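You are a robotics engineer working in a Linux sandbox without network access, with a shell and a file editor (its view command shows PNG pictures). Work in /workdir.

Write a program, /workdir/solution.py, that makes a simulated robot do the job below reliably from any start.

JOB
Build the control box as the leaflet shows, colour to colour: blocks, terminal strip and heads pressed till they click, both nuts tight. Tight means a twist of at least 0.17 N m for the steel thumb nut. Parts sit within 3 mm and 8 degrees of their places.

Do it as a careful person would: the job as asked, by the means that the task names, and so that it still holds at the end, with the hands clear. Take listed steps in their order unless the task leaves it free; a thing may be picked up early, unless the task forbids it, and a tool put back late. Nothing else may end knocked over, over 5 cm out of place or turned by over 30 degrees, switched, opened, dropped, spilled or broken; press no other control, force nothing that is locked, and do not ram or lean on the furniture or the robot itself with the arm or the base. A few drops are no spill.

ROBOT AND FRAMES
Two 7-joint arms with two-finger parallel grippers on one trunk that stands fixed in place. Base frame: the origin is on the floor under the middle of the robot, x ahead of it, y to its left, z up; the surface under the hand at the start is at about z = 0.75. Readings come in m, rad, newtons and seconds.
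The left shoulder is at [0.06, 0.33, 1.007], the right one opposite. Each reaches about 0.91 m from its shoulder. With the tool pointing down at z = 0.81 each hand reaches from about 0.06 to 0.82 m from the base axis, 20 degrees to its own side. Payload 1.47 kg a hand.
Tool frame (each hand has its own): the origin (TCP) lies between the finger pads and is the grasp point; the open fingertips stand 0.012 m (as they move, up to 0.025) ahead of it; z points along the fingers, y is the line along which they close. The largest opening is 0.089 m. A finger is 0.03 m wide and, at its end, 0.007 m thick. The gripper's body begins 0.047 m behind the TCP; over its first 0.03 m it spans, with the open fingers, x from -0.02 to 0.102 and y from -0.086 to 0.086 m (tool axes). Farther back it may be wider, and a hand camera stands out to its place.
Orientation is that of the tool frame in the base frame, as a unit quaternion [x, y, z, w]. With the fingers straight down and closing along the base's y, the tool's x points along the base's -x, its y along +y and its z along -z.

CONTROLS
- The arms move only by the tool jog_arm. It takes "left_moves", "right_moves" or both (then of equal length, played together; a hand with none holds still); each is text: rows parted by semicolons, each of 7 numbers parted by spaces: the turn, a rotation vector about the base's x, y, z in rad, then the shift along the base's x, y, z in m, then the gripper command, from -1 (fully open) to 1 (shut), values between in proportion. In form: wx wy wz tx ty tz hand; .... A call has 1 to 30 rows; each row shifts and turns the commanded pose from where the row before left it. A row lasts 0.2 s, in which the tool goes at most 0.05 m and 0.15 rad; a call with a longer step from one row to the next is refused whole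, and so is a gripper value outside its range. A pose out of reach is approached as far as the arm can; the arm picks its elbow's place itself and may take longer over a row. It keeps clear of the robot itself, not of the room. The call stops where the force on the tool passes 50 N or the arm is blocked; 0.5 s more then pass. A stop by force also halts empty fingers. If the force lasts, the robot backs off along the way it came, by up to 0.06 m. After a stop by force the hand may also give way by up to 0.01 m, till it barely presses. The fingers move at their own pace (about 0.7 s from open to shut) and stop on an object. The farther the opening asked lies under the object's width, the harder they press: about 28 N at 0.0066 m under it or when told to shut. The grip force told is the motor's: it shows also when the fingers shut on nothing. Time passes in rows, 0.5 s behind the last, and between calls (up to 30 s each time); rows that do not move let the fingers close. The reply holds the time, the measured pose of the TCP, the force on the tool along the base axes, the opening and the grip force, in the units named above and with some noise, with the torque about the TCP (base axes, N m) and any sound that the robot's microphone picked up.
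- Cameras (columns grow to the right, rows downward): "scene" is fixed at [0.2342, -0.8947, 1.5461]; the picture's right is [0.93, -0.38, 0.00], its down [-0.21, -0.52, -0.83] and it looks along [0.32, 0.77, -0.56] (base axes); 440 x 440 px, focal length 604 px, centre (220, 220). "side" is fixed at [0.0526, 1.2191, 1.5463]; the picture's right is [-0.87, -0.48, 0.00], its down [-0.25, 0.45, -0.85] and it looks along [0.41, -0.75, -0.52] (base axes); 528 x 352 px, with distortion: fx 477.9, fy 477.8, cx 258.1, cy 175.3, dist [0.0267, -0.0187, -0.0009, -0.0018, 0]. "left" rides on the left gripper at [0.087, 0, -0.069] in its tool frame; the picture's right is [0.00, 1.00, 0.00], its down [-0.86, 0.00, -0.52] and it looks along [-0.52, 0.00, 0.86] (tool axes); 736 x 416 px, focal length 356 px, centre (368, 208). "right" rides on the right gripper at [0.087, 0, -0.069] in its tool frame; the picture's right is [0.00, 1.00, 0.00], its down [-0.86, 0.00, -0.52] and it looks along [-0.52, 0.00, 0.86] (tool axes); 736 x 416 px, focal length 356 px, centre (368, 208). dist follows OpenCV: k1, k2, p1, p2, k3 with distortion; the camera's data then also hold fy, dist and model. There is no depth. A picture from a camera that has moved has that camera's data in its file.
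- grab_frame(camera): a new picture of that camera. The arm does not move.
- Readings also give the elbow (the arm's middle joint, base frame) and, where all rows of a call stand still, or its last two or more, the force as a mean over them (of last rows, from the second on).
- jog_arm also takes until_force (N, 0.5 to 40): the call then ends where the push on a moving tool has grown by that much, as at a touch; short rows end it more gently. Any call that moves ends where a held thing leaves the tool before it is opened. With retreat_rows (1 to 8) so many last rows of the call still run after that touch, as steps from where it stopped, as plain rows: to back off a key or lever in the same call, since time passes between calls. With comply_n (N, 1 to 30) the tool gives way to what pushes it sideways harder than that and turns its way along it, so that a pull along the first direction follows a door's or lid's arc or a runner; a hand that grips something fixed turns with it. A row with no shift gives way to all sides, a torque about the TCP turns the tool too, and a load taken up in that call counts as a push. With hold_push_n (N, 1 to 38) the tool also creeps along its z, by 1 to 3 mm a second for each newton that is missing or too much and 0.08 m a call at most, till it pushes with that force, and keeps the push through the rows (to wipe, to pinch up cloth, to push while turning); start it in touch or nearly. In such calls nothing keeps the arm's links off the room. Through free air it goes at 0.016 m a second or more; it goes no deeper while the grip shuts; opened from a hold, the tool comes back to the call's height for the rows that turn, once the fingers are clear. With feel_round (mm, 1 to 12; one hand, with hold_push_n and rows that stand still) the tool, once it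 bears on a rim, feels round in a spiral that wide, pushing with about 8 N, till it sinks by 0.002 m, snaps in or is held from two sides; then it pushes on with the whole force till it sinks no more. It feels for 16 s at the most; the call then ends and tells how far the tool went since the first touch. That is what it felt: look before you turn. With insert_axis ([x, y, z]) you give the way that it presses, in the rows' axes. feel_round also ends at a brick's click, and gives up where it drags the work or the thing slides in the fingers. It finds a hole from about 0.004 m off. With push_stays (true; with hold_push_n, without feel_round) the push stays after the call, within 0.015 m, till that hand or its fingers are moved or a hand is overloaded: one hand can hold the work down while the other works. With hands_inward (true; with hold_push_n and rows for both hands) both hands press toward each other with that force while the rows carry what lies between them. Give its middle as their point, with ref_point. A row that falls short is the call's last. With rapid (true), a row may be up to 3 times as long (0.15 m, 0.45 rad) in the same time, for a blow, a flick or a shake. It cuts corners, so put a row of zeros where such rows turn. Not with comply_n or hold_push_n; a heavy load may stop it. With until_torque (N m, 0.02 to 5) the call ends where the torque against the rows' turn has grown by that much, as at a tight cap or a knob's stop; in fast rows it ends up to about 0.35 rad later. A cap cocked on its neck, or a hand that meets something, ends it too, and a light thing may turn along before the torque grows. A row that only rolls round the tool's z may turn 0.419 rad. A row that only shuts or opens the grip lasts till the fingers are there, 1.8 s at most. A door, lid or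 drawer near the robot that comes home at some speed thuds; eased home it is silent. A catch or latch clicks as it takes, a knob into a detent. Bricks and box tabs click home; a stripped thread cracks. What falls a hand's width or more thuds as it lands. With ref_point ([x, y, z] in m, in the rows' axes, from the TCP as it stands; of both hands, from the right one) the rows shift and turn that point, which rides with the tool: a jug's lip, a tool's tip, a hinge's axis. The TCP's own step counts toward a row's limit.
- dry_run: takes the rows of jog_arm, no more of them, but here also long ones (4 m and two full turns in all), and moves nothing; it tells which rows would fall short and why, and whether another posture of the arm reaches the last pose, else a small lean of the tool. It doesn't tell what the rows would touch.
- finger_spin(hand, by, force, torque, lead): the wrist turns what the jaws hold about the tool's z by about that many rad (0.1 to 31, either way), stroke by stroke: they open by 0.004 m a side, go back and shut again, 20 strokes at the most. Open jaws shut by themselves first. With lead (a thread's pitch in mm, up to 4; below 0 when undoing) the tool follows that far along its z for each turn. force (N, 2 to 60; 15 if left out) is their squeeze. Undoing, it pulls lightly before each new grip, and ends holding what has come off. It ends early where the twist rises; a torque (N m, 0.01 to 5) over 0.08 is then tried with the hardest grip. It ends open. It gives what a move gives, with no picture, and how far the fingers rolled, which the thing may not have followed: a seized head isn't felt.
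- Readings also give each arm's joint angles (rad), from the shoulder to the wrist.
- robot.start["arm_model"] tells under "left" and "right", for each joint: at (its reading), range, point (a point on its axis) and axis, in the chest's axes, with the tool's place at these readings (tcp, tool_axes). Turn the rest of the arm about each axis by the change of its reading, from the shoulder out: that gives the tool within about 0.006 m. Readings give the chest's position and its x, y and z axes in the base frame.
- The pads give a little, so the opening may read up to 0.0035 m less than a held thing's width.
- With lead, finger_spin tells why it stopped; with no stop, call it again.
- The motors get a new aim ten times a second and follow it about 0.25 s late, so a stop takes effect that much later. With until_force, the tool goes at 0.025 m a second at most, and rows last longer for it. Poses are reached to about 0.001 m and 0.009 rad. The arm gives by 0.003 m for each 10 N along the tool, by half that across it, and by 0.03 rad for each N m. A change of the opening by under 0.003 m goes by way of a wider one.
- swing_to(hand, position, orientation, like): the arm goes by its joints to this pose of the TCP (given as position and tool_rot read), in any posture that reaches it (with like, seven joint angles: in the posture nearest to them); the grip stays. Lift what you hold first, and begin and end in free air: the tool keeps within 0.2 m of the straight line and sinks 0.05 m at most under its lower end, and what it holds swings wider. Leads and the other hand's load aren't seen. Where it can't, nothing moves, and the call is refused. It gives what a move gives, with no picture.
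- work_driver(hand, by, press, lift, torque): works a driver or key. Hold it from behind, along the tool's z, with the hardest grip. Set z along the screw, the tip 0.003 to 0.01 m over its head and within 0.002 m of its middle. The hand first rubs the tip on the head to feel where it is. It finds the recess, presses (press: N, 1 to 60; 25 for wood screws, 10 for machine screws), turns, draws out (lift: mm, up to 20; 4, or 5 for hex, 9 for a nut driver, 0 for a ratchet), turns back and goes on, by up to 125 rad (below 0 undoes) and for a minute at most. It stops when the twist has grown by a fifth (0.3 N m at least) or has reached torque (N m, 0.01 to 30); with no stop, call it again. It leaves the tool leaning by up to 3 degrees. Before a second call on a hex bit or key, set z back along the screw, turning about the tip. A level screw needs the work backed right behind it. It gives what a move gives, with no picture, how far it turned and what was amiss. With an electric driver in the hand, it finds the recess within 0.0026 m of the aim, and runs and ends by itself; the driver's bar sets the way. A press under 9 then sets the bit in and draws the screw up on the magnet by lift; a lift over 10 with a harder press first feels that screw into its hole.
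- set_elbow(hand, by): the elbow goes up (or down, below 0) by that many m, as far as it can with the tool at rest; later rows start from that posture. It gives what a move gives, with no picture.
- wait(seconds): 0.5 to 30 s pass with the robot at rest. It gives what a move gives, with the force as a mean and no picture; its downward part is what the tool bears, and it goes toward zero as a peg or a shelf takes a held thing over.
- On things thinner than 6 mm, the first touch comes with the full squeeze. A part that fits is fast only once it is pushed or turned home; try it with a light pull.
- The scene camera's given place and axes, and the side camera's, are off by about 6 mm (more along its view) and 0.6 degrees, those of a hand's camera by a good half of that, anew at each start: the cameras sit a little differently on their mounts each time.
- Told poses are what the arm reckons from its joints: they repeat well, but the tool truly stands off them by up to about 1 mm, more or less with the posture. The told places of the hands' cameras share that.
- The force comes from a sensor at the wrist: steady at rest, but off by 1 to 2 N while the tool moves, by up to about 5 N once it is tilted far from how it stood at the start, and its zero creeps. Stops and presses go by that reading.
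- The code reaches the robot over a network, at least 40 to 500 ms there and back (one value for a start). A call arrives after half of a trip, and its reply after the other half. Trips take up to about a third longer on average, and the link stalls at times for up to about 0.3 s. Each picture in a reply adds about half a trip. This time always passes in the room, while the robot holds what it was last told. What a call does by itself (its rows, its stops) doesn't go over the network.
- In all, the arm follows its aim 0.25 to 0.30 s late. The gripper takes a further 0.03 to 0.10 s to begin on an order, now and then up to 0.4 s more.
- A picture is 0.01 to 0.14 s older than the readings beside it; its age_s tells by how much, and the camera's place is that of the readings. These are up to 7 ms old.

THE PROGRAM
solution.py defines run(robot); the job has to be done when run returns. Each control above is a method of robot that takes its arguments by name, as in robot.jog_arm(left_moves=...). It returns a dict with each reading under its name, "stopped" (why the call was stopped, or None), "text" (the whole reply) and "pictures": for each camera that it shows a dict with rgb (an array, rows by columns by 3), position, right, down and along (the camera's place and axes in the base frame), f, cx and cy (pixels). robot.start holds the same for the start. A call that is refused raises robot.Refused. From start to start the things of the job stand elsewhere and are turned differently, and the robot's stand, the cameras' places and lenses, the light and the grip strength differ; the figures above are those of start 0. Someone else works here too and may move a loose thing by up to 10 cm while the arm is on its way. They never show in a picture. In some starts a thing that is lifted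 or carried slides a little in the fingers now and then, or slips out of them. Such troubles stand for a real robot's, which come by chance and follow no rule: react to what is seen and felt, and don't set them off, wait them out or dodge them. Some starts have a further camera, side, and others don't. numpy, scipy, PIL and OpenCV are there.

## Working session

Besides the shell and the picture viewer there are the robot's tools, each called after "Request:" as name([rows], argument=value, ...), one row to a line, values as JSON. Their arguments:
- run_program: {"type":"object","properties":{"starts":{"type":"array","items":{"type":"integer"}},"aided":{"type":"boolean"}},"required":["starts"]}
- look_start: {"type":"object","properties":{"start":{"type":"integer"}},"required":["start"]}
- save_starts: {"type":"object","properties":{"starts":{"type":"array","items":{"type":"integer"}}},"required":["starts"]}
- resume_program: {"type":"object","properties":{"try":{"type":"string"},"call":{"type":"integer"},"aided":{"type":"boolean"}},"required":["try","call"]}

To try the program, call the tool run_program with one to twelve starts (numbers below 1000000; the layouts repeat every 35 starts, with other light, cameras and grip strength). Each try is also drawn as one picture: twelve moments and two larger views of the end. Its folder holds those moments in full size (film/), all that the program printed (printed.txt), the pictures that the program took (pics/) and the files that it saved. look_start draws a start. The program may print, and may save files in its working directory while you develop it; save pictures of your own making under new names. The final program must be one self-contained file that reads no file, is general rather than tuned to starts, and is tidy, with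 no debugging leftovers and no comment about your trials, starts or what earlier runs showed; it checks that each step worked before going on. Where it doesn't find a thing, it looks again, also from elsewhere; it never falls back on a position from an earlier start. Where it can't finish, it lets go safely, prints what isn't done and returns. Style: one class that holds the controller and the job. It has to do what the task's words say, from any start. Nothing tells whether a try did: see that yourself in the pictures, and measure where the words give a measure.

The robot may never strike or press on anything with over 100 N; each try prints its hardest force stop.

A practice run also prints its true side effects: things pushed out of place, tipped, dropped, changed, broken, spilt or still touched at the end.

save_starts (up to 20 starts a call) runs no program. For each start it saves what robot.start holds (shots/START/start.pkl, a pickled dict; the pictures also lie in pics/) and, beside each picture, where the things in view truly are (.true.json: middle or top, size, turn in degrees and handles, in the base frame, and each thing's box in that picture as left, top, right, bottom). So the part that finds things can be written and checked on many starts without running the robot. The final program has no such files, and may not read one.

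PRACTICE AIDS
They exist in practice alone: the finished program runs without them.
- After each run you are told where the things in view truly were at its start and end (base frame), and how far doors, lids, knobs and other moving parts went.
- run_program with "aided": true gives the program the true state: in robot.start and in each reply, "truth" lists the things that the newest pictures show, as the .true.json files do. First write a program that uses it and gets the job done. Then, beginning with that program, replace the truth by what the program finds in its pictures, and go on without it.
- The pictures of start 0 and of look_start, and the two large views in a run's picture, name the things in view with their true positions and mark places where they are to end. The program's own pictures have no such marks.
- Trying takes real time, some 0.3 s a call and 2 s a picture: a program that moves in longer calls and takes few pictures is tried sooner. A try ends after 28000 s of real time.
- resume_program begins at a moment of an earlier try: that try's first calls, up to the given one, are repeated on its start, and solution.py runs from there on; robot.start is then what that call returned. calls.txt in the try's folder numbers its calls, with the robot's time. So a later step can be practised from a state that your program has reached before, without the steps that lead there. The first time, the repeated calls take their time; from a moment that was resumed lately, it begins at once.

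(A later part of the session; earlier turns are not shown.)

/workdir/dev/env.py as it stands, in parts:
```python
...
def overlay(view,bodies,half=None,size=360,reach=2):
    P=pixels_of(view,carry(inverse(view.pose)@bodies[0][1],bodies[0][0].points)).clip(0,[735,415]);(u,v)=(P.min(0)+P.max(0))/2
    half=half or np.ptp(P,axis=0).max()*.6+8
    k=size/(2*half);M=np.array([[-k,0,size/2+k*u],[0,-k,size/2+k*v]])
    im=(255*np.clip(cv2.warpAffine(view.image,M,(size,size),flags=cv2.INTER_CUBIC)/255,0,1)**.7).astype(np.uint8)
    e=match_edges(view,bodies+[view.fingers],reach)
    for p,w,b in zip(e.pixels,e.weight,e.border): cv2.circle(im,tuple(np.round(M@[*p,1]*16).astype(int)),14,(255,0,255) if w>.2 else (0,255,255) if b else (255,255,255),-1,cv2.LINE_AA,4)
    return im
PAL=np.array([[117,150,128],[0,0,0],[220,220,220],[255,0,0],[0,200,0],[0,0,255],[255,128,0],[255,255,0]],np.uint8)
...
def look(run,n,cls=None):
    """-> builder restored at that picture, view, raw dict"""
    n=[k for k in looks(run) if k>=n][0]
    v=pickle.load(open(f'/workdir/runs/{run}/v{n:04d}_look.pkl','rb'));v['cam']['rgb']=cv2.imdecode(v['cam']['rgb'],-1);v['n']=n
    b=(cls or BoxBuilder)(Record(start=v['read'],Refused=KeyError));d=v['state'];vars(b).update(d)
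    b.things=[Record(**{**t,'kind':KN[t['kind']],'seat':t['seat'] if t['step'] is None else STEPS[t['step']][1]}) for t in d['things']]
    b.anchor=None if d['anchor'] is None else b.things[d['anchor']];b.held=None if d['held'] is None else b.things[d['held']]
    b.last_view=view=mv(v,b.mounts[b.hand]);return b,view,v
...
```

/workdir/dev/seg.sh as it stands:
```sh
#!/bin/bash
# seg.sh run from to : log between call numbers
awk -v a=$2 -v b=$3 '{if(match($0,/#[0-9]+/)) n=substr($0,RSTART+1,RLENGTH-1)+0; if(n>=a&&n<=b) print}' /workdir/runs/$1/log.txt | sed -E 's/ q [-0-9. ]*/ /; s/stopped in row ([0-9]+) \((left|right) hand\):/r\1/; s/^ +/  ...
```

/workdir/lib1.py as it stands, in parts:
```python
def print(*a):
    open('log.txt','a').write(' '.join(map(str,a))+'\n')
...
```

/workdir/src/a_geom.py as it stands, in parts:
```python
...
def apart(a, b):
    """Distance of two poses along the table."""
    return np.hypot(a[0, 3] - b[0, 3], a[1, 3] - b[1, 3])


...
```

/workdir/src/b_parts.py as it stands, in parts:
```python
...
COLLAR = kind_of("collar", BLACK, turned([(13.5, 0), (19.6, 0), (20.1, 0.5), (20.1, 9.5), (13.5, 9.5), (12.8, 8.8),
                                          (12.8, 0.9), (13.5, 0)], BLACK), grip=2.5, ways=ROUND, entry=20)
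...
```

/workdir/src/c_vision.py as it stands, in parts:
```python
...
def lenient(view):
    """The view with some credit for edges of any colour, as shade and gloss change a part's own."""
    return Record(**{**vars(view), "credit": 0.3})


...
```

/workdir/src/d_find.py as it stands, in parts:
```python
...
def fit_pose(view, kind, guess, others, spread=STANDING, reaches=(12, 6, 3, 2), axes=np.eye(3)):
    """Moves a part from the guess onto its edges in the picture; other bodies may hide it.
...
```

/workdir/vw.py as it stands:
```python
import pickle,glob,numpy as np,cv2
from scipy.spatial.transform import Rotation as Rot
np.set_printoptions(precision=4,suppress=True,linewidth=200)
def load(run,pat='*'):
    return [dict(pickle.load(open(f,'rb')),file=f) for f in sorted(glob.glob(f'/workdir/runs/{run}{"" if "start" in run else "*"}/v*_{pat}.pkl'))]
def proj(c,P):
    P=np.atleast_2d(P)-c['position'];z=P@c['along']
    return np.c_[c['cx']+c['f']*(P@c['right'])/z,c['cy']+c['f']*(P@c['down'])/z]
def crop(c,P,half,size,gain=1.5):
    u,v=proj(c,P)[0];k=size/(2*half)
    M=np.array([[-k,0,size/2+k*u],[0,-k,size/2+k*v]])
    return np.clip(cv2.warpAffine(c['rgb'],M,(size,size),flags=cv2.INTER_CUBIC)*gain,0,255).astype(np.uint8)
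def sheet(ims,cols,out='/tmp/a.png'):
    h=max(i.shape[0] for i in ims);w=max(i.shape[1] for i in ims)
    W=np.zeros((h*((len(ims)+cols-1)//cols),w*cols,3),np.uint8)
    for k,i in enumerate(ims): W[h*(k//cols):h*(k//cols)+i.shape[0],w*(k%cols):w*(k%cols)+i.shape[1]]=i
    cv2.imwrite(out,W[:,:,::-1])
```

```bash
cd /workdir; dev/seg.sh 018_start5 238 262 220; ls runs; ls runs/017_start5 runs/016* | head -40; grep -n "torque" runs/017_start5/log.txt | head -5; tail -60 runs/017_start5/log.txt | cut -c1-200
```

```text
 #238  l [0.4712, 0.003, 0.8457] F [-0.5, 0.1, -0.7] gap 0.0244 
 #239  l 3 [0.4708, 0.0032, 0.8398] F [0.0, 0.2, 0.2] gap 0.0237 r4 TOUCH 
 #240 finge l [0.4703, 0.0034, 0.8381] F [0.0, 0.6, -0.6] gap 0.0361 {'fingers rolled': 12.008, 'strokes': 5}
 #241 finge l [0.4701, 0.0039, 0.8375] F [0.3, 0.5, -0.3] gap 0.0368 {'fingers rolled': 12.008, 'strokes': 5}
 * #242 moved cover [0.465, 0.102, 0.799] y91 t0
 * #242 moved nut [0.467, 0.004, 0.812] y55 t0
 #242 finge l [0.467, 0.0033, 0.8366] F [0.1, 0.4, -0.4] gap 0.0361 {'fingers rolled': 12.008, 'strokes': 5}
 #243 finge l [0.4668, 0.0035, 0.8361] F [0.0, 0.3, -0.4] gap 0.0361 the twist at the wrist rose to the torque asked for {'fingers rolled': 1.623, 'strokes': 4}
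 #244  l [0.4667, 0.0034, 0.8319] F [0.1, 0.4, -0.5] gap 0.0361 
 #245 twist -0.01 0.1
 #246  l [0.4668, 0.0037, 0.8317] F [0.5, 1.3, -0.5] gap 0.0239 
 #247  l [0.4665, 0.0037, 0.8317] F [0.1, 0.8, -0.4] gap 0.0239 
 #248 twist -0.06 20.8
 #249  l [0.4667, 0.0037, 0.8317] F [0.0, -0.1, -0.7] gap 0.0237 
 #250 twist -0.01 20.6
 #251  l [0.4666, 0.0037, 0.8317] F [0.1, 0.2, -0.6] gap 0.0237 
 #252 twist 0.1 21.1
 #253  l [0.4666, 0.0037, 0.8317] F [0.2, 0.1, -0.5] gap 0.0237 
 #254 twist 0.05 21.3
 #255  l [0.4667, 0.0037, 0.8317] F [0.2, 0.3, -0.5] gap 0.0239 
 #256 twist 0.14 21.5
 #257  l [0.4667, 0.0036, 0.8317] F [-0.1, -0.4, -0.7] gap 0.0239 
 #258 twist 0.01 21.3
 #259  l [0.4668, 0.0036, 0.8317] F [0.2, 0.0, -0.5] gap 0.0244 
 #260 twist 0.07 21.3
 #261  l [0.4667, 0.0036, 0.8317] F [0.2, 0.4, -0.2] gap 0.0244 
 #262 twist 0.01 20.8
003_start0
004_start0
005_start20
005_start22
005_start27
005_start5
006_start20
007_start20
008_start20
009_start20
010_start20
011_start0
011_start1
011_start17
011_start23
011_start31
011_start6
012_start2
012_start20
012_start5
013_start2
014_start17
014_start3
014_start5
014_start7
015_start5
016_start5
017_start5
018_start1
018_start13
018_start5
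018_start6
runs/016_start5:
calls.txt
film
film.png
printed.txt
solution.py

runs/017_start5:
calls.txt
film
film.png
printed.txt
solution.pygrep: runs/017_start5/log.txt: No such file or directory
tail: cannot open 'runs/017_start5/log.txt' for reading: No such file or directory
```

```bash
cd /workdir && sed -n 240,256p runs/018_start5/calls.txt | cut -c1-400
```

```text
240 456.7 s finger_spin
241 505.4 s finger_spin
242 554.0 s finger_spin
243 577.2 s finger_spin
244 580.1 s jog_arm
245 581.5 s wait
246 583.1 s jog_arm
247 584.0 s jog_arm
248 585.4 s wait
249 586.4 s jog_arm
250 587.8 s wait
251 588.7 s jog_arm
252 590.1 s wait
253 591.0 s jog_arm
254 592.5 s wait
255 593.4 s jog_arm
256 594.8 s wait
```

```bash
cd /workdir && for r in 015 016 017; do echo "=== $r"; tail -40 runs/${r}_start5/solution.py; cat runs/${r}_start5/printed.txt | cut -c1-900 | head -50; done
```

```text
=== 015
import numpy as np
def run(robot):
    def show(tag,r): print(tag,r['left_position'],'F',r['left_ft_force'],'T',r['left_torque'],r['left_finger_gap'],r['left_finger_force'],'q7 %.2f'%r['left_joint angles'][6],(r['stopped'] or '')[:60],r.get('fingers rolled',''),r.get('strokes',''),r.get('heard',''))
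    show('start',robot.wait(seconds=1))
    for tq in (0.18,0.21,0.23):
        r=robot.finger_spin(hand='left',by=4,force=15,torque=tq,lead=0.01);show('spin %.2f'%tq,r)
    print(r['text'][-400:])
    show('back',robot.jog_arm(left_moves=';'.join(['0 0 0.3 0 0 0 0.2']*2)))
    show('grip',robot.jog_arm(left_moves='0 0 0 0 0 0 1;0 0 0 0 0 0 1'))
    for i in range(8): show('turn',robot.jog_arm(left_moves='0 0 -0.03 0 0 0 1;0 0 -0.03 0 0 0 1'))
    for tq in (0.2,0.25,0.3): show('ut %.2f'%tq,robot.jog_arm(left_moves=';'.join(['0 0 0.01 0 0 0 1']*10),until_torque=tq))
start [0.4681, 0.0012, 0.8362] F [-0.1, 0.4, -0.7] T [-0.03, -0.01, -0.01] 0.0363 0.1 q7 -2.99    
spin 0.18 [0.4675, 0.0013, 0.836] F [0.3, 0.0, -0.6] T [0.03, 0.04, -0.01] 0.0373 0.1 q7 -0.43 the twist at the wrist rose to the torque asked for 0.367 2 
spin 0.21 [0.4674, 0.0009, 0.8359] F [0.2, -0.2, -0.1] T [0.06, 0.04, -0.01] 0.0363 0.0 q7 -0.52  3.997 5 
spin 0.23 [0.467, 0.0006, 0.8371] F [-0.1, 0.1, -0.6] T [0.01, -0.02, -0.01] 0.0373 0.1 q7 -1.30  3.997 3 
ht_ft_force: [-0.1, 0.2, -0.9]
right_mean force: [-0.04, 0.13, -0.81]
right_torque: [-0.04, -0.02, -0.01]
right_finger_gap: 0.0391
right_finger_force: 0.1
right_joint angles: [-1.018, -0.101, 0.112, 1.836, 0.009, 1.403, -0.005]
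right_elbow: [0.077, -0.346, 1.304]
chest position: [0.0002, 0.0003, 1.007]
chest axes: [[1.0, 0.0, 0.0], [0.0, 1.0, 0.0], [0.0, 0.0, 1.0]]
fingers rolled: 3.997
strokes: 3
back [0.4672, 0.0009, 0.8369] F [0.0, 0.0, -0.3] T [0.03, -0.01, -0.01] 0.0352 0.2 q7 -0.73    
grip [0.4667, 0.0009, 0.8369] F [-2.0, 0.6, 0.0] T [-0.03, -0.01, -0.03] 0.0244 21.2 q7 -0.73    
turn [0.4667, 0.0007, 0.8369] F [-0.5, -0.9, -0.6] T [-0.05, 0.05, 0.02] 0.0239 20.6 q7 -0.79    
turn [0.4667, 0.0009, 0.8369] F [-0.4, 0.5, -0.4] T [-0.01, -0.02, -0.04] 0.0239 20.5 q7 -0.84    
turn [0.4668, 0.0008, 0.8368] F [-2.4, 2.2, 0.5] T [0.01, 0.0, 0.04] 0.0237 21.0 q7 -0.90    
turn [0.4668, 0.0007, 0.8368] F [-0.5, -0.3, -0.6] T [0.06, 0.0, 0.16] 0.0237 21.6 q7 -0.95    
turn [0.4668, 0.0008, 0.8368] F [-0.6, 0.8, 0.3] T [0.03, -0.01, 0.14] 0.0239 21.5 q7 -1.01    
turn [0.4668, 0.0008, 0.8368] F [-0.2, 0.3, -0.5] T [-0.01, -0.03, 0.12] 0.0244 20.7 q7 -1.07    
turn [0.4669, 0.0011, 0.8368] F [0.0, 0.0, -0.5] T [0.03, -0.01, 0.13] 0.0244 20.2 q7 -1.12    
turn [0.4668, 0.0008, 0.8368] F [-0.2, 0.3, -0.5] T [0.0, 0.03, 0.1] 0.0244 20.7 q7 -1.18    
ut 0.20 [0.4667, 0.0007, 0.8367] F [0.2, -0.2, -0.3] T [0.06, 0.03, -0.07] 0.0244 20.5 q7 -1.10    
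ut 0.25 [0.4669, 0.001, 0.8367] F [-2.1, 1.7, 0.4] T [0.06, 0.03, 0.0] 0.0239 21.3 q7 -0.99    
ut 0.30 [0.4668, 0.0007, 0.8366] F [0.2, 0.1, -0.7] T [0.0, 0.0, -0.1] 0.0237 20.9 q7 -0.91    
=== 016
import numpy as np
def run(robot):
    def show(tag,r): print(tag,r['left_position'],'T',r['left_torque'][2],r['left_finger_gap'],r['left_finger_force'],'q7 %.2f'%r['left_joint angles'][6],(r['stopped'] or '')[:60],r.get('fingers rolled',''),r.get('strokes',''),r.get('heard',''));return r
    r=robot.jog_arm(left_moves='0 0 0 0 0 -0.0055 0.2;0 0 0 0 0 0 0.2')
    for tq in (0.19,0.2,0.21,0.22,0.24):
        r=robot.finger_spin(hand='left',by=2,force=15,torque=tq);show('spin %.2f'%tq,r)
    for tq in (0.2,0.22):
        r=robot.finger_spin(hand='left',by=2,force=60,torque=tq);show('spin60 %.2f'%tq,r)
    for sp in (0.03,0.15,0.41):
      for tq in (0.19,0.22,0.25):
        d=-r['left_joint angles'][6]
        robot.jog_arm(left_moves='0 0 0 0 0 0 0.2;'+';'.join(['0 0 %f 0 0 0 0.2'%(d/10)]*10))
        robot.jog_arm(left_moves='0 0 0 0 0 0 1;0 0 0 0 0 0 1')
        r=show('ut %.2f %.2f'%(sp,tq),robot.jog_arm(left_moves=';'.join(['0 0 %f 0 0 0 1'%-sp]*min(30,int(1.3/sp))),until_torque=tq))
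spin 0.19 [0.4683, 0.0019, 0.8297] T -0.01 0.0368 0.1 q7 -1.42 the twist at the wrist rose to the torque asked for 0.349 2 
spin 0.20 [0.4684, 0.0024, 0.8297] T -0.01 0.0361 0.0 q7 -1.46 the twist at the wrist rose to the torque asked for 0.017 2 
spin 0.21 [0.4677, 0.0032, 0.8299] T -0.01 0.0357 0.1 q7 -1.94 the twist at the wrist rose to the torque asked for 0.367 2 
spin 0.22 [0.4616, 0.0011, 0.8296] T -0.01 0.0357 0.0 q7 -2.80  1.99 4 
spin 0.24 [0.4612, 0.0012, 0.8296] T -0.01 0.0361 0.1 q7 -1.96 the twist at the wrist rose to the torque asked for 0.017 2 
spin60 0.20 [0.4609, 0.0012, 0.8297] T -0.01 0.0357 0.0 q7 -1.98 the twist at the wrist rose to the torque asked for 1.065 3 
spin60 0.22 [0.4598, 0.0012, 0.83] T -0.01 0.0357 0.1 q7 -2.82  2.007 2 
ut 0.03 0.19 [0.4597, 0.0015, 0.8297] T -0.07 0.0239 21.5 q7 -0.54 stopped in row 12 (left hand): the torque grew by the amount   
ut 0.03 0.22 [0.4595, 0.0014, 0.8301] T -0.06 0.0239 21.4 q7 -0.04 stopped in row 3 (left hand): the torque grew by the amount    
ut 0.03 0.25 [0.4594, 0.0015, 0.8299] T -0.07 0.0239 20.7 q7 -0.04 stopped in row 3 (left hand): the torque grew by the amount    
ut 0.15 0.19 [0.4593, 0.0014, 0.8298] T 0.0 0.0239 21.3 q7 -0.05 stopped in row 2 (left hand): the torque grew by the amount    
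ut 0.15 0.22 [0.459, 0.0013, 0.8297] T -0.04 0.0239 21.2 q7 -0.05 stopped in row 2 (left hand): the torque grew by the amount    
ut 0.15 0.25 [0.4592, 0.0014, 0.8296] T 0.12 0.0239 20.5 q7 -1.13    
ut 0.41 0.19 [0.4587, 0.0017, 0.8298] T -0.01 0.0239 20.8 q7 -0.56 stopped in row 2 (left hand): the torque grew by the amount    
ut 0.41 0.22 [0.4589, 0.0016, 0.8299] T 0.1 0.0244 20.8 q7 -1.18    
ut 0.41 0.25 [0.4591, 0.002, 0.8299] T 0.0 0.0244 21.2 q7 -1.23    
=== 017
import numpy as np
def run(robot):
    def show(tag,r): print(tag,r['left_position'][2],'F',r['left_ft_force'][2],'T',r['left_torque'][2],r['left_finger_gap'],r['left_finger_force'],'q7 %.2f'%r['left_joint angles'][6],(r['stopped'] or '')[:20]);return r
    print('noise',[robot.wait(seconds=.5)['left_torque'][2] for i in range(20)])
    for f in (10,13,15,17,19,22,26):
        r=robot.jog_arm(left_moves='0 0 0 0 0 0 0.2;0 0 0 0 0 0 0.2')
        r=robot.jog_arm(left_moves='0 0 0 0 0 %f 0.2;0 0 0 0 0 0 0.2'%(0.839-r['left_position'][2]))
        robot.jog_arm(left_moves='0 0 0 0 0 0 1;0 0 0 0 0 0 1')
        r=show('push %d'%f,robot.jog_arm(left_moves=';'.join(['0 0 0 0 0 -0.0007 1']*28),until_force=f))
    r=robot.jog_arm(left_moves='0 0 0 0 0 0 0.2;0 0 0 0 0 0 0.2')
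    r=robot.jog_arm(left_moves='0 0 0 0 0 %f 0.2;'%(0.832-r['left_position'][2])+';'.join(['0 0 0.3 0 0 0 0.2']*10))
    robot.jog_arm(left_moves='0 0 0 0 0 0 1;0 0 0 0 0 0 1')
    o=[]
    for i in range(40):
        r=robot.jog_arm(left_moves='0 0 -0.04 0 0 0 1');o.append('%d/%d'%(r['left_torque'][2]*100,r['left_finger_gap']*1e4-230))
    print(*o)
    print('relax',[robot.wait(seconds=.5)['left_torque'][2] for i in range(20)])
noise [-0.01, -0.01, -0.01, -0.01, -0.01, -0.01, -0.01, -0.01, -0.01, -0.01, -0.01, -0.01, -0.01, -0.01, -0.01, -0.01, -0.01, -0.01, -0.01, -0.01]
push 10 0.8298 F -0.4 T -0.01 0.0244 20.8 q7 -2.98 stopped in row 23 (l
push 13 0.8297 F -0.3 T 0.04 0.0244 20.8 q7 -2.97 stopped in row 26 (l
push 15 0.8299 F -0.6 T 0.06 0.0244 20.8 q7 -2.97 stopped in row 27 (l
push 17 0.8297 F -0.5 T 0.03 0.0244 20.9 q7 -2.97 stopped in row 28 (l
push 19 0.8299 F -0.3 T -0.05 0.0244 20.9 q7 -2.98 stopped in row 28 (l
push 22 0.8297 F 17.8 T 0.03 0.0244 21.0 q7 -2.97 
push 26 0.8294 F 0.9 T 0.0 0.0244 20.6 q7 -2.97 stopped in row 20 (l
4/9 -3/9 0/9 9/7 13/7 23/9 15/9 16/9 13/14 11/14 12/14 10/14 7/14 3/14 2/9 -1/9 6/7 10/7 17/7 15/9 18/9 13/9 14/14 3/14 10/14 4/14 5/14 4/9 1/9 -4/9 8/7 13/7 18/9 18/9 14/9 14/14 14/14 12/14 7/14 6/14
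relax [0.03, 0.0, 0.03, -0.03, -0.03, -0.02, -0.04, -0.03, -0.03, -0.02, -0.03, -0.04, -0.04, -0.03, -0.03, -0.04, -0.03, -0.05, -0.04, -0.05]
```

```bash
cd /workdir && grep -n "finge" runs/014_start3/log.txt | cut -c1-220; grep -m3 "twist" runs/018_start6/log.txt runs/018_start13/log.txt | cut -c1-100;  grep "twist" runs/018_start13/log.txt | awk '{printf "%s/%s ", $3,$4}' | cut -c1-900; cat > solution.py <<'E'
import numpy as np
def run(robot):
    r=robot.wait(seconds=.5)
    h=min(('left','right'),key=lambda h:r[h+'_position'][2])
    p=np.array(r[h+'_position'])
    def yaw(r):
        n=min([t for t in r['truth'] if 'nut' in t['name']],key=lambda t:np.linalg.norm(t['centre']-p))
        c=[t for t in r['truth'] if 'cover' in t['name']][0]
        return (n['yaw']-c['yaw'])%360, n['centre'], c['yaw']
    def show(tag,r): print(tag,r[h+'_position'][2],yaw(r),(r['stopped'] or '')[:40],r.get('fingers rolled',''),r.get('strokes',''),r.get('heard',''));return r
    robot.jog_arm(**{h+'_moves':'0 0 0 0 0 %f 0.2;0 0 0 0 0 0 0.2'%(0.8317-p[2])})
    show('0',{**r,**robot.grab_frame(camera=h)})
    show('spin',robot.finger_spin(hand=h,by=10,force=15))
    for tq in (0.05,0.09,0.11,0.13,0.15,0.17,0.19,0.21,0.23,0.25,0.3,0.3):
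        show('spin %.2f'%tq,robot.finger_spin(hand=h,by=1.2,force=15,torque=tq))
E
```

```text
277:      #237 finge l  t 409.1 [0.4191, -0.0442, 0.8365] F [0.2, 0.1, -0.3] gap 0.036 q -0.1 0.6 1.0 2.0 -0.6 0.9 -2.5  {'fingers rolled': 12.008, 'strokes': 5}
278:      #238 finge l  t 456.5 [0.4187, -0.0434, 0.835] F [0.3, 0.0, -0.1] gap 0.036 q 0.0 0.5 0.8 2.0 -0.4 0.8 -2.0  {'fingers rolled': 12.008, 'strokes': 5}
279:      #239 finge l  t 503.6 [0.4176, -0.0433, 0.8337] F [0.2, 0.2, -0.1] gap 0.036 q 0.2 0.4 0.7 2.0 -0.4 0.8 -1.5  {'fingers rolled': 12.008, 'strokes': 5}
280:      #240 finge l  t 527.1 [0.418, -0.0434, 0.8339] F [0.1, 0.2, -0.1] gap 0.036 q 0.5 0.3 0.3 2.1 -0.2 0.8 0.4 the twist at the wrist rose to the torque asked for {'fingers rolled': 2.007, 'strokes': 4}
312:      #265 finge r  t 605.2 [0.402, -0.2386, 0.8378] F [0.2, -0.3, 0.7] gap 0.0368 q -0.5 -0.2 0.7 2.6 0.2 0.7 1.7  {'fingers rolled': 12.008, 'strokes': 5}
313:      #266 finge r  t 654.3 [0.4007, -0.2381, 0.8348] F [0.2, -0.4, 0.9] gap 0.036 q -0.4 -0.2 0.7 2.6 0.2 0.7 1.2  {'fingers rolled': 12.008, 'strokes': 6}
314:      #267 finge r  t 703.5 [0.3987, -0.2375, 0.8324] F [0.4, -0.2, 0.3] gap 0.036 q -0.4 -0.2 0.7 2.6 0.2 0.7 0.7  {'fingers rolled': 12.008, 'strokes': 6}
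315:      #268 finge r  t 719.1 [0.3982, -0.2378, 0.8317] F [0.2, -0.3, 0.2] gap 0.036 q -0.5 -0.2 0.8 2.6 0.2 0.7 1.9 the twist at the wrist rose to the torque asked for {'fingers rolled': 1.92, 'strokes': 3}
331:!! SETBACK #280 in pick RuntimeError('the fingers did not close on the collar as expected')
runs/018_start6/log.txt:      #236 finge r  t 522.3 [0.6739, -0.0728, 0.8332] F [-0.4, -0.2, -0.2] g
runs/018_start6/log.txt:      #238 twist -0.02 0.1
runs/018_start6/log.txt:      #241 twist 0.08 21.9
runs/018_start13/log.txt:      #220 finge r  t 546.1 [0.6372, -0.1427, 0.835] F [0.1, 0.2, 0.4] gap 
runs/018_start13/log.txt:      #222 twist 0.02 0.1
runs/018_start13/log.txt:      #225 twist 0.03 28.2
r/t 0.02/0.1 0.03/28.2 -0.02/27.9 0.11/27.9 0.13/28.1 0.1/28.0 0.06/28.1 0.1/27.7 0.18/27.5 0.08/27.8 0.07/28.7 -0.02/27.6 -0.02/28.2 0.08/28.4 -0.02/28.0 -0.03/27.9 0.13/28.2 0.11/28.5 0.17/27.8 0.14/28.0 0.11/27.9 0.09/27.9 0.09/27.7 0.11/28.0 0.06/28.3 0.03/0.1 0.07/27.6 0.06/28.1 0.06/27.8 0.05/27.9 0.02/27.6 0.09/27.7 0.19/27.7 0.18/27.6 0.03/27.8 0.11/27.9 0.08/28.0 0.06/28.2 0.07/27.9 0.05/27.8 -0.05/27.8 0.01/27.7 0.03/28.1 0.13/28.0 0.21/27.5 0.12/27.7 0.13/27.8 0.11/28.2 0.14/27.7 0.1/28.2 r/t 0.03/0.0 0.08/28.1 0.11/27.6 0.08/27.9 0.09/27.7 0.02/27.6 0.01/28.2 0.04/27.6 0.05/27.6 0.08/27.8 0.09/27.8 0.11/28.3 0.07/28.3 0.14/27.8 0.08/27.9 0.08/27.6 0.06/28.0 0.09/28.1 0.05/27.2 -0.01/28.1 0.09/27.8 0.01/27.6 0.12/28.5 0.23/27.8 0.16/28.3 
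```

Request:
resume_program(try="018_start5", call=242, aided=true)

```text
start 5: the program ran to its end; ended at 736 s after 16 calls; force stops 0; side effects: none; picture: runs/019_start5/film.png
truly, at the start (base frame, m): control box base middle [0.467, 0.101, 0.781], turned 92.0 degrees; cable gland middle [0.465, 0.348, 0.758], turned -111.0 degrees; control box cover middle [0.586, 0.34, 0.775], turned -101.0 degrees; button collar middle [0.65, -0.033, 0.755], turned -77.0 degrees; plunger middle [0.631, -0.187, 0.77], turned 97.0 degrees; button collar middle [0.36, 0.034, 0.755], turned -122.0 degrees; plunger middle [0.34, -0.144, 0.77], turned -45.0 degrees; button collar middle [0.684, -0.134, 0.755], turned 128.0 degrees; pilot lamp middle [0.402, 0.117, 0.77], turned 1.0 degrees; contact block middle [0.438, 0.277, 0.768], turned 18.0 degrees; contact block middle [0.449, 0.513, 0.768], turned -86.0 degrees; contact block middle [0.453, 0.402, 0.768], turned -174.0 degrees; terminal strip middle [0.358, 0.161, 0.766], turned -131.0 degrees; steel thumb nut middle [0.474, -0.087, 0.757], turned -47.0 degrees; steel thumb nut middle [0.487, -0.178, 0.757], turned -41.0 degrees; stop mushroom middle [0.679, 0.155, 0.767], turned -2.0 degrees
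truly, at the end (base frame, m): control box base middle [0.463, 0.103, 0.781], turned 89.0 degrees; cable gland middle [0.465, 0.232, 0.765], turned 89.0 degrees; control box cover middle [0.463, 0.104, 0.799], turned 89.0 degrees; button collar middle [0.65, -0.033, 0.755], turned -77.0 degrees; plunger middle [0.631, -0.187, 0.77], turned 97.0 degrees; button collar middle [0.36, 0.034, 0.755], turned -122.0 degrees; plunger middle [0.34, -0.144, 0.77], turned -45.0 degrees; button collar middle [0.684, -0.134, 0.755], turned 128.0 degrees; pilot lamp middle [0.402, 0.117, 0.77], turned 1.0 degrees; contact block middle [0.462, 0.051, 0.776], turned -91.0 degrees; contact block middle [0.463, 0.103, 0.776], turned -91.0 degrees; contact block middle [0.464, 0.155, 0.776], turned 89.0 degrees; terminal strip middle [0.464, 0.129, 0.774], turned -91.0 degrees; steel thumb nut middle [0.474, -0.087, 0.757], turned -47.0 degrees; steel thumb nut middle [0.462, 0.006, 0.811], turned -68.0 degrees; stop mushroom middle [0.679, 0.155, 0.767], turned -2.0 degrees
0 0.837 (324.0, [0.467, 0.004, 0.812], 91.0)    
spin 0.8299 (205.0, [0.466, 0.005, 0.811], 90.0) it turns too hard, or the strokes slip,  3.334 7 
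spin 0.05 0.8299 (205.0, [0.465, 0.005, 0.811], 90.0) the twist at the wrist rose to the torqu 0.0 2 
spin 0.09 0.8299 (205.0, [0.465, 0.005, 0.811], 90.0) the twist at the wrist rose to the torqu 0.0 2 
spin 0.11 0.83 (205.0, [0.465, 0.005, 0.811], 90.0) the twist at the wrist rose to the torqu 0.279 2 
spin 0.13 0.83 (205.0, [0.465, 0.005, 0.811], 90.0) the twist at the wrist rose to the torqu 0.017 2 
spin 0.15 0.8299 (205.0, [0.465, 0.005, 0.811], 90.0) the twist at the wrist rose to the torqu 0.017 2 
spin 0.17 0.8299 (205.0, [0.465, 0.005, 0.811], 90.0) the twist at the wrist rose to the torqu 0.017 2 
spin 0.19 0.8299 (204.0, [0.465, 0.005, 0.811], 90.0) the twist at the wrist rose to the torqu 0.017 2 
spin 0.21 0.8299 (204.0, [0.464, 0.005, 0.811], 90.0)  1.204 2 
spin 0.23 0.8299 (203.0, [0.463, 0.005, 0.811], 90.0)  1.204 2 
spin 0.25 0.8296 (203.0, [0.463, 0.005, 0.811], 90.0)  1.204 2 
spin 0.30 0.83 (202.0, [0.463, 0.005, 0.811], 90.0)  1.204 2 
spin 0.30 0.8306 (203.0, [0.462, 0.006, 0.811], 89.0)  1.204 2
```

```bash
cd /workdir && cat > solution.py <<'E'
import numpy as np
def run(robot):
    r=robot.wait(seconds=.5)
    h=min(('left','right'),key=lambda h:r[h+'_position'][2])
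    p=np.array(r[h+'_position'])
    def yaw(r):
        n=min([t for t in r['truth'] if 'nut' in t['name']],key=lambda t:np.linalg.norm(t['centre']-p))
        c=[t for t in r['truth'] if 'cover' in t['name']][0]
        return (n['yaw']-c['yaw'])%360
    def show(tag,r): print(tag,r[h+'_position'][2],yaw(r),(r['stopped'] or '')[:100],r.get('fingers rolled',''),r.get('strokes',''),r.get('heard',''));return r
    robot.jog_arm(**{h+'_moves':'0 0 0 0 0 %f 0.2;0 0 0 0 0 0 0.2'%(0.8317-p[2])})
    r=show('spin',robot.finger_spin(hand=h,by=1.5,force=15))
    print([t for t in r['truth'] if 'nut' in t['name']])
    d=r[h+'_joint angles'][6]
    robot.jog_arm(**{h+'_moves':';'.join(['0 0 %f 0 0 0 0.2'%((1-d)/10)]*10)})
    robot.jog_arm(**{h+'_moves':'0 0 0 0 0 0 1;0 0 0 0 0 0 1'})
    o=[]
    for i in range(90):
        r=robot.jog_arm(**{h+'_moves':'0 0 -0.015 0 0 0 1'});o.append('%d:%d'%(yaw(r),r[h+'_torque'][2]*100))
    print(*o)
    o=[]
    for i in range(50):
        r=robot.jog_arm(**{h+'_moves':'0 0 0.02 0 0 0 1'});o.append('%d:%d'%(yaw(r),r[h+'_torque'][2]*100))
    print(*o)
E
```

```text
(no output)
```

Request:
resume_program(try="018_start5", call=242, aided=true)

```text
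start 5: the program ran to its end; ended at 703 s after 145 calls; force stops 0; side effects: box nut1 is still touched; picture: runs/020_start5/film.png
truly, at the start (base frame, m): control box base middle [0.467, 0.101, 0.781], turned 92.0 degrees; cable gland middle [0.465, 0.348, 0.758], turned -111.0 degrees; control box cover middle [0.586, 0.34, 0.775], turned -101.0 degrees; button collar middle [0.65, -0.033, 0.755], turned -77.0 degrees; plunger middle [0.631, -0.187, 0.77], turned 97.0 degrees; button collar middle [0.36, 0.034, 0.755], turned -122.0 degrees; plunger middle [0.34, -0.144, 0.77], turned -45.0 degrees; button collar middle [0.684, -0.134, 0.755], turned 128.0 degrees; pilot lamp middle [0.402, 0.117, 0.77], turned 1.0 degrees; contact block middle [0.438, 0.277, 0.768], turned 18.0 degrees; contact block middle [0.449, 0.513, 0.768], turned -86.0 degrees; contact block middle [0.453, 0.402, 0.768], turned -174.0 degrees; terminal strip middle [0.358, 0.161, 0.766], turned -131.0 degrees; steel thumb nut middle [0.474, -0.087, 0.757], turned -47.0 degrees; steel thumb nut middle [0.487, -0.178, 0.757], turned -41.0 degrees; stop mushroom middle [0.679, 0.155, 0.767], turned -2.0 degrees
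truly, at the end (base frame, m): control box base middle [0.466, 0.101, 0.782], turned 91.0 degrees; cable gland middle [0.464, 0.23, 0.765], turned 91.0 degrees; control box cover middle [0.465, 0.102, 0.8], turned 91.0 degrees; button collar middle [0.65, -0.033, 0.755], turned -77.0 degrees; plunger middle [0.631, -0.187, 0.77], turned 97.0 degrees; button collar middle [0.36, 0.034, 0.755], turned -122.0 degrees; plunger middle [0.34, -0.144, 0.77], turned -45.0 degrees; button collar middle [0.684, -0.134, 0.755], turned 128.0 degrees; pilot lamp middle [0.402, 0.117, 0.77], turned 1.0 degrees; steel thumb nut middle [0.474, -0.087, 0.757], turned -47.0 degrees; steel thumb nut middle [0.467, 0.004, 0.813], turned -10.0 degrees; stop mushroom middle [0.679, 0.155, 0.767], turned -2.0 degrees; start button head middle [0.396, -0.12, 0.762], turned 79.0 degrees; lamp lens middle [0.601, 0.08, 0.766], turned -61.0 degrees; leaflet middle [0.848, 0.2, 0.883], turned -95.0 degrees
spin 0.8311 238.0  1.501 2 
[{'name': 'steel thumb nut', 'centre': [0.474, -0.087, 0.757], 'size': [0.024, 0.024, 0.015], 'yaw': -47.0, 'tilt': 0, 'foot_top_z': [0.75, 0.765]}, {'name': 'steel thumb nut', 'centre': [0.467, 0.004, 0.811], 'size': [0.024, 0.024, 0.015], 'yaw': -31.0, 'tilt': 0, 'foot_top_z': [0.804, 0.819]}]
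238:3 236:2 236:3 235:3 234:4 233:4 232:4 231:3 231:3 230:5 229:5 228:3 227:6 227:8 226:7 225:5 224:3 223:7 223:6 223:8 223:4 223:8 223:4 222:4 222:2 222:3 222:2 222:3 222:5 222:0 222:7 221:7 221:6 220:9 220:11 219:9 218:11 218:-5 217:0 217:11 216:10 216:14 215:11 215:13 214:17 214:17 213:21 213:18 212:19 211:17 211:14 210:21 210:20 209:20 210:19 209:24 209:24 208:27 208:19 207:18 206:15 207:16 206:13 207:18 207:13 206:15 205:14 206:15 205:13 205:11 206:11 206:10 205:8 205:9 205:8 205:7 206:5 206:1 206:7 205:4 206:3 206:1 206:3 205:-4 205:3 206:6 205:8 206:10 206:12 205:13
205:-17 205:-11 205:-15 206:-22 206:-19 207:-20 209:-17 209:-19 211:-18 212:-16 213:-16 214:-18 215:-13 216:-9 218:-11 219:-7 220:-9 221:-8 222:-11 223:-6 225:-4 226:-5 227:-5 228:-2 229:-4 230:-7 231:-5 233:-6 234:-4 235:-1 236:-4 237:-6 239:-4 240:1 241:0 242:-3 244:-3 245:-3 246:-3 247:0 248:-3 249:1 251:-3 252:-3 253:-3 254:-3 255:0 256:-2 258:-4 259:-3
```

```bash
cd /workdir; dev/seg.sh 018_start1 192 214 200; cat dev/env.py; dev/seg.sh 018_start13 425 480 160 | grep -v "^ #[0-9]*  [lr]" | head -50
```

```text
 #192 look held ERR [-1.9 0.6 -0.8] tilt 1
 ~ fit cover sup 0.78 n 259 (0.6423 0.6696 0.8273 y-40.1 t0.6) d [-9.1 3.5 1.2 -0.7 0.3 0.1] ERR [-1.1 0.6 -0.7] tilt 1
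 ~ locate base sup 0.76 n 50 (0.5915 0.6101 0.7496 y-40.6 t0.0) d [-0.3 -0.4 -2.5 -0. 0.6 -0.4] ERR [-1. 0.4 0.1] tilt 0
 #193  l [0.5916, 0.6103, 0.8615] F [0.4, -0.2, -1.7] gap 0.058 
 #194  l [0.5926, 0.609, 0.8319] F [0.3, -0.1, -1.8] gap 0.058 
 #196 look held ERR [-0.8 0.8 -0.2] tilt 0
 ~ fit cover sup 0.78 n 258 (0.5921 0.6099 0.7978 y-40.6 t0.2) d [ 1.5 1. 0.3 -0.1 0.1 0. ] ERR [-0.7 0.8 -0.2] tilt 0
 ~ insert base sup 0.00 n 0 (0.5915 0.6101 0.7496 y-40.6 t0.0) d [0. 0. 0. 0. 0. 0.] ERR [-1. 0.4 0.1] tilt 0
 #197  l [0.592, 0.6097, 0.8276] F [0.3, -0.2, -1.6] gap 0.058 
 #198  l [0.5923, 0.6096, 0.8239] F [0.3, -0.5, -1.9] gap 0.058 
 #199  l [0.5914, 0.6092, 0.8229] F [0.4, -0.3, -1.5] gap 0.058 
 #200  l 3 [0.5922, 0.6089, 0.8076] F [0.9, -0.5, -0.5] gap 0.058 r9 TOUCH 
 #201  l [0.5922, 0.6089, 0.808] F [0.5, -0.4, -0.2] gap 0.0644 
 #202  l [0.5918, 0.6091, 0.8588] F [0.2, -0.4, -0.2] gap 0.0644 
 #204 look 
 ~ locate base sup 0.62 n 11 (0.5958 0.6072 0.7500 y-40.2 t0.0) d [-0. -0. 6.9 4.3 -2.9 -0. ] ERR [-6.1 -0.2 0.5] tilt 0
 ~ confirm cover sup 0.86 n 449 (0.5927 0.6096 0.7739 y-40.6 t0.4) d [-3.4 -5.8 -7.6 -3. 2.4 -0.1] ERR [-1.4 -0.8 -0.2] tilt 0
 #205  l [0.5657, 0.579, 0.8595] F [0.4, -0.3, -0.3] gap 0.0644 
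 #207 look 
 ~ locate base sup 0.57 n 39 (0.5906 0.6029 0.7500 y-43.2 t0.0) d [ -0. 0.1 -52.8 -5.1 -4.2 0. ] ERR [-5. 6.4 0.5] tilt 0
 ~ confirm cover sup 0.36 n 386 (0.5921 0.6040 0.7768 y-44.0 t0.9) d [-14.6 -3.1 -14.1 1.4 1. 2.8] ERR [-4.4 3.6 2.8] tilt 0
 #208  l [0.5877, 0.665, 0.8596] F [0.6, -0.6, -0.2] gap 0.0644 
 #210 look 
 ~ locate base sup 0.32 n 31 (0.5991 0.6128 0.7500 y-36.9 t0.0) d [ -0. 0. 109.6 8.5 9.8 -0. ] ERR [-5. -6.6 0.5] tilt 0
 ~ confirm cover sup 0.62 n 315 (0.5928 0.6088 0.7748 y-40.7 t0.7) d [-11.8 -2.6 43.7 2.1 5.9 0.8] ERR [-1.8 -0.4 0.8] tilt 0
!! SETBACK #210 in fit_part RuntimeError('the cover does not sit in its place')
== cover x0 #210 cpu 29
 search cover(0.5918 0.6092 0.7737 y-40.6 t0.5)
 #211  l [0.5222, 0.609, 0.9105] F [0.5, -0.6, -0.7] gap 0.0884 
 #213 look 
 #214  l [0.5212, 0.6088, 1.0505] F [0.4, -0.4, -0.3] gap 0.0884 
import sys,glob,time,pickle; sys.path.insert(0,'/workdir')
from vw import load,sheet
for f in sorted(glob.glob('/workdir/src/*.py')): exec(compile(open(f).read(),f,'exec'))
np.set_printoptions(precision=4,suppress=True,linewidth=200)
KINDS=[BASE]+list({k.name:k for k,_ in STEPS}.values())
TN={'base':'control box base','cover':'control box cover','red block':'contact block','green block':'contact block','blue block':'contact block','thumb nut':'steel thumb nut','collar':'button collar','mushroom head':'stop mushroom','start head':'start button head'}
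def mv(v,mount=CAMERA): return make_view(v['cam'],v['read'][v['hand']+'_position'],v['read'][v['hand']+'_finger_gap'],mount)
def overlay(view,bodies,half=None,size=360,reach=2):
    P=pixels_of(view,carry(inverse(view.pose)@bodies[0][1],bodies[0][0].points)).clip(0,[735,415]);(u,v)=(P.min(0)+P.max(0))/2
    half=half or np.ptp(P,axis=0).max()*.6+8
    k=size/(2*half);M=np.array([[-k,0,size/2+k*u],[0,-k,size/2+k*v]])
    im=(255*np.clip(cv2.warpAffine(view.image,M,(size,size),flags=cv2.INTER_CUBIC)/255,0,1)**.7).astype(np.uint8)
    e=match_edges(view,bodies+[view.fingers],reach)
    for p,w,b in zip(e.pixels,e.weight,e.border): cv2.circle(im,tuple(np.round(M@[*p,1]*16).astype(int)),14,(255,0,255) if w>.2 else (0,255,255) if b else (255,255,255),-1,cv2.LINE_AA,4)
    return im
PAL=np.array([[117,150,128],[0,0,0],[220,220,220],[255,0,0],[0,200,0],[0,0,255],[255,128,0],[255,255,0]],np.uint8)
KN={k.name:k for k in KINDS}
def looks(run): return sorted(int(f[-13:-9]) for f in glob.glob(f'/workdir/runs/{run}/v*_look.pkl'))
def look(run,n,cls=None):
    """-> builder restored at that picture, view, raw dict"""
    n=[k for k in looks(run) if k>=n][0]
    v=pickle.load(open(f'/workdir/runs/{run}/v{n:04d}_look.pkl','rb'));v['cam']['rgb']=cv2.imdecode(v['cam']['rgb'],-1);v['n']=n
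    b=(cls or BoxBuilder)(Record(start=v['read'],Refused=KeyError));d=v['state'];vars(b).update(d)
    b.things=[Record(**{**t,'kind':KN[t['kind']],'seat':t['seat'] if t['step'] is None else STEPS[t['step']][1]}) for t in d['things']]
    b.anchor=None if d['anchor'] is None else b.things[d['anchor']];b.held=None if d['held'] is None else b.things[d['held']]
    b.last_view=view=mv(v,b.mounts[b.hand]);return b,view,v
def label(im,t):
    im=np.ascontiguousarray(im);cv2.putText(im,t,(3,13),0,.45,(0,0,0),3,cv2.LINE_AA);cv2.putText(im,t,(3,13),0,.45,(255,255,255),1,cv2.LINE_AA);return im
 #426 look 
 ~ locate cover sup 0.81 n 273 (0.6359 -0.0437 0.7737 y89.0 t0.1) d [ 2. -0.2 0.4 -0.2 0.3 -0.3] ERR [-0.1 -0.2 -0.3] tilt 0
 ~ confirm collar sup 0.86 n 87 (0.6352 -0.0958 0.8033 y89.0 t0.9) d [-17. 0. -0. 0.2 -0. -0.3] ERR [ 1.1 -0.3 -0.9] tilt 0
== collar x0 #426 cpu 28
 pick collar right (0.7424 -0.0870 0.7499 y-0.0 t0.0) cost 1.64 lean 0.25 open 54 w 40 -> 
 #430 look 
 ~ locate collar sup 0.42 n 175 (0.7426 -0.0869 0.7501 y-0.0 t0.0) d [-0. 0. 0. 0.3 0.1 0.1] ERR [-0.6 0.1 -0.2] tilt 0
 search collar(0.7424 -0.0870 0.7499 y-0.0 t0.0)
 #433 look 
 found (0.7424 -0.0872 0.7501 y0.0 t0.0)
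== collar x0 #433 cpu 29
 pick collar right (0.7424 -0.0872 0.7501 y0.0 t0.0) cost 1.64 lean 0.25 open 54 w 40 -> 
 #437 look 
 ~ locate collar sup 0.41 n 175 (0.7425 -0.0871 0.7501 y0.0 t0.0) d [-0. 0. 0. 0.1 0.1 0.1] ERR [-0.5 0.2 -0.1] tilt 0
 search collar(0.7424 -0.0872 0.7501 y0.0 t0.0)
 #440 look 
 found (0.7426 -0.0873 0.7597 y0.0 t180.0)
== collar x0 #440 cpu 30
 pick collar right (0.8947 -0.2726 0.7500 y-0.0 t0.0) cost 4.85 lean 0.92 open 54 w 40 -> 
 #444 look 
 ~ locate collar sup 0.77 n 160 (0.8944 -0.2736 0.7499 y-0.0 t0.0) d [ 0. 0.2 -0. -0.3 -1.1 -0.1] ERR [ 0.9 0. -0.4] tilt 0
 put_down
 #450 look held ERR [ 0. 0. -0.] tilt 0
 ~ fit collar sup 0.93 n 142 (0.7199 -0.2849 0.8341 y178.8 t0.1) d [ 0.8 5.2 0. -0.1 0. -0. ] ERR [ 0.1 -0.1 -0.1] tilt 0
== collar x0 #453 cpu 175
 pick collar right (0.7199 -0.2849 0.7497 y179.3 t0.1) cost 0.70 lean 0.00 open 54 w 40 -> 
 #457 look 
 ~ locate collar sup 0.60 n 174 (0.7203 -0.2848 0.7499 y179.3 t0.0) d [ 0.1 -0.2 0. 0.4 0.1 -0.1] ERR [-0.3 -0.2 -0.3] tilt 0
 #463 look held ERR [ 0.1 -0.2 -0.2] tilt 0
 ~ fit collar sup 0.92 n 108 (0.6356 -0.0441 0.8390 y-121.1 t0.3) d [-0.5 3. 0. -0.2 -0.2 -0. ] ERR [ 0.3 -0.3 -0.2] tilt 0
 ~ locate cover sup 0.70 n 283 (0.6361 -0.0440 0.7736 y89.0 t0.1) d [ 2.3 -0.7 -0.5 0.2 -0.3 -0.4] ERR [ 0. 0.1 -0.4] tilt 0
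 #467 look held ERR [ 0.8 -0. -0.5] tilt 0
 ~ fit collar sup 0.91 n 110 (0.6366 -0.0437 0.8347 y-120.6 t0.4) d [ 2. -1. 0. 0. -0. -0.] ERR [ 0.8 -0. -0.5] tilt 0
 ~ insert cover sup 0.84 n 290 (0.6362 -0.0441 0.7736 y89.0 t0.2) d [ 0.3 -0.1 0.4 0.1 -0.1 -0. ] ERR [ 0.1 0.2 -0.4] tilt 0
 #474 look 
 ~ locate cover sup 0.85 n 281 (0.6362 -0.0442 0.7735 y89.0 t0.1) d [ 1.3 -0.9 1.3 0. -0.1 -0.5] ERR [ 0.1 0.3 -0.5] tilt 0
 ~ confirm collar sup 0.86 n 101 (0.6365 -0.0441 0.8032 y89.0 t0.3) d [-6.4 4.1 -0. 0.3 0.1 -0.3] ERR [ 1.2 0.2 -1. ] tilt 0
== collar x52 #474 cpu 179
!! SETBACK #474 in fit_part RuntimeError('no hand can get at the part')
== collar x52 #474 cpu 354
!! SETBACK #474 in fit_part RuntimeError('no hand can get at the part')
== collar x52 #474 cpu 528
!! SETBACK #474 in fit_part RuntimeError('no hand can get at the part')
== collar x52 #474 cpu 740
!! SETBACK #474 in fit_part RuntimeError('no hand can get at the part')
== collar x52 #474 cpu 913
!! SETBACK #474 in fit_part RuntimeError('no hand can get at the part')
== collar x52 #474 cpu 1061
!! SETBACK #474 in fit_part RuntimeError('no hand can get at the part')
== collar x52 #474 cpu 1209
```

```bash
cd /workdir && export OMP_NUM_THREADS=1 OPENBLAS_NUM_THREADS=1 && cat > /tmp/c.py <<'E'
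exec(open('/workdir/dev/env.py').read())
ims=[]
for n in (430,457):
    b,view,v=look('018_start13',n)
    t=min((t for t in b.things if t.kind is COLLAR),key=lambda t:apart(t.pose,view.tool))
    f=fit_pose(view,COLLAR,t.pose,[]);print(f.support, fit_pose(lenient(view),COLLAR,t.pose,[]).support)
    ims.append(overlay(view,[(COLLAR.mesh,f.pose)]))
    v2=Record(**{**vars(view),'image':PAL[view.classes].astype(np.float32)})
    ims.append(overlay(v2,[(COLLAR.mesh,f.pose)]))
    full=v['cam']['rgb']
cv2.imwrite('/tmp/a.png',np.hstack(ims)[...,::-1])
E
python /tmp/c.py
```

```text
0.42339041080406237 0.777640513994846
0.5857338212868973 0.7136797033843785
```

View /tmp/a.png

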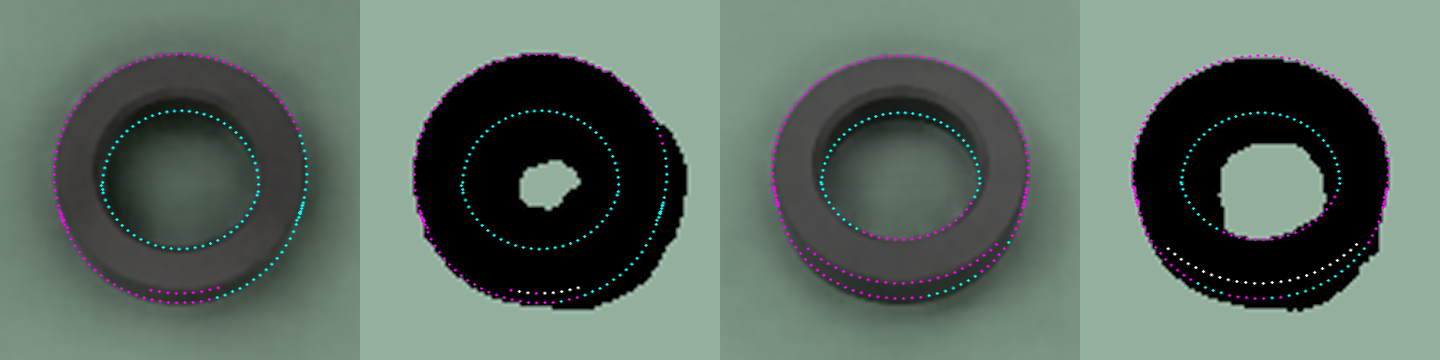

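```bash
cd /workdir && grep -B4 "slipped out" runs/0*/log.txt | cut -c1-330; grep -c "\* grip" runs/0*/log.txt | grep -v ":0"; grep "\* grip" runs/01[2348]*/log.txt | cut -c6-110
```

```text
runs/012_start5/log.txt-      #157 jog_a l 5 t 240.1 [0.4625, 0.3412, 0.7938] F [-0.2, 0.0, -0.5] gap 0.0352 q -0.4 0.1 0.4 2.5 -0.1 0.6 1.2  
runs/012_start5/log.txt-      #158 jog_a l 5 t 241.6 [0.4626, 0.3406, 0.7779] F [-0.2, 0.0, -0.3] gap 0.0352 q -0.4 0.2 0.4 2.5 -0.1 0.5 1.3  
runs/012_start5/log.txt-      #159 jog_a l  t 243.2 [0.4624, 0.3406, 0.7776] F [-0.1, 0.2, -0.4] gap 0.0221 q -0.4 0.2 0.4 2.5 -0.1 0.5 1.3  
runs/012_start5/log.txt-      #160 jog_a l  t 249.2 [0.4626, 0.2405, 0.8557] F [0.2, -0.2, -0.5] gap 0.0 q -0.2 -0.0 0.4 2.4 0.0 0.8 -1.3 stopped in row 27 (left hand): the held thing left the tool; the commanded pose is now the measured one 
runs/012_start5/log.txt:!! SETBACK #160 in insert RuntimeError('the cable gland slipped out of the fingers')
--
runs/018_start5/log.txt-      #85 jog_a l 5 t 137.6 [0.4494, 0.5132, 0.7945] F [-0.3, 0.2, -0.2] gap 0.034 q -0.6 0.2 0.2 2.4 -0.1 0.6 -0.3  
runs/018_start5/log.txt-      #86 jog_a l  t 138.9 [0.4494, 0.513, 0.7944] F [-0.3, 0.0, -0.3] gap 0.02 q -0.6 0.2 0.2 2.4 -0.1 0.6 -0.3  
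runs/018_start5/log.txt-  * #87 moved block [0.443, 0.527, 0.76] y-86 t90
runs/018_start5/log.txt-      #87 jog_a l  t 142.2 [0.4582, 0.3051, 0.8735] F [0.1, -2.6, -0.5] gap 0.0 q -0.4 -0.1 0.4 2.4 0.1 0.8 0.1 stopped in row 13 (left hand): the held thing left the tool; the commanded pose is now the measured one 
runs/018_start5/log.txt:!! SETBACK #87 in insert RuntimeError('the green block slipped out of the fingers')
runs/018_start1/log.txt:1
runs/018_start5/log.txt:3
018_start1/log.txt:  * grip gland [ 1.5 -0.1  0.4] t1 ERR [ 1.2 -0.1 -0.3] tilt 1
018_start5/log.txt:  * grip block [-1.3  0.1 -0.6] t1 ERR [ 0.3 -0.2  0.3] tilt 0
018_start5/log.txt:  * grip block [-2.6  0.1 -1.8] t15 ERR [ 2.1  0.9 -1.4] tilt 2
018_start5/log.txt:  * grip block [-0.5 -0.1 -1.1] t1 ERR [-0.4  0.3  1.2] tilt 2
```

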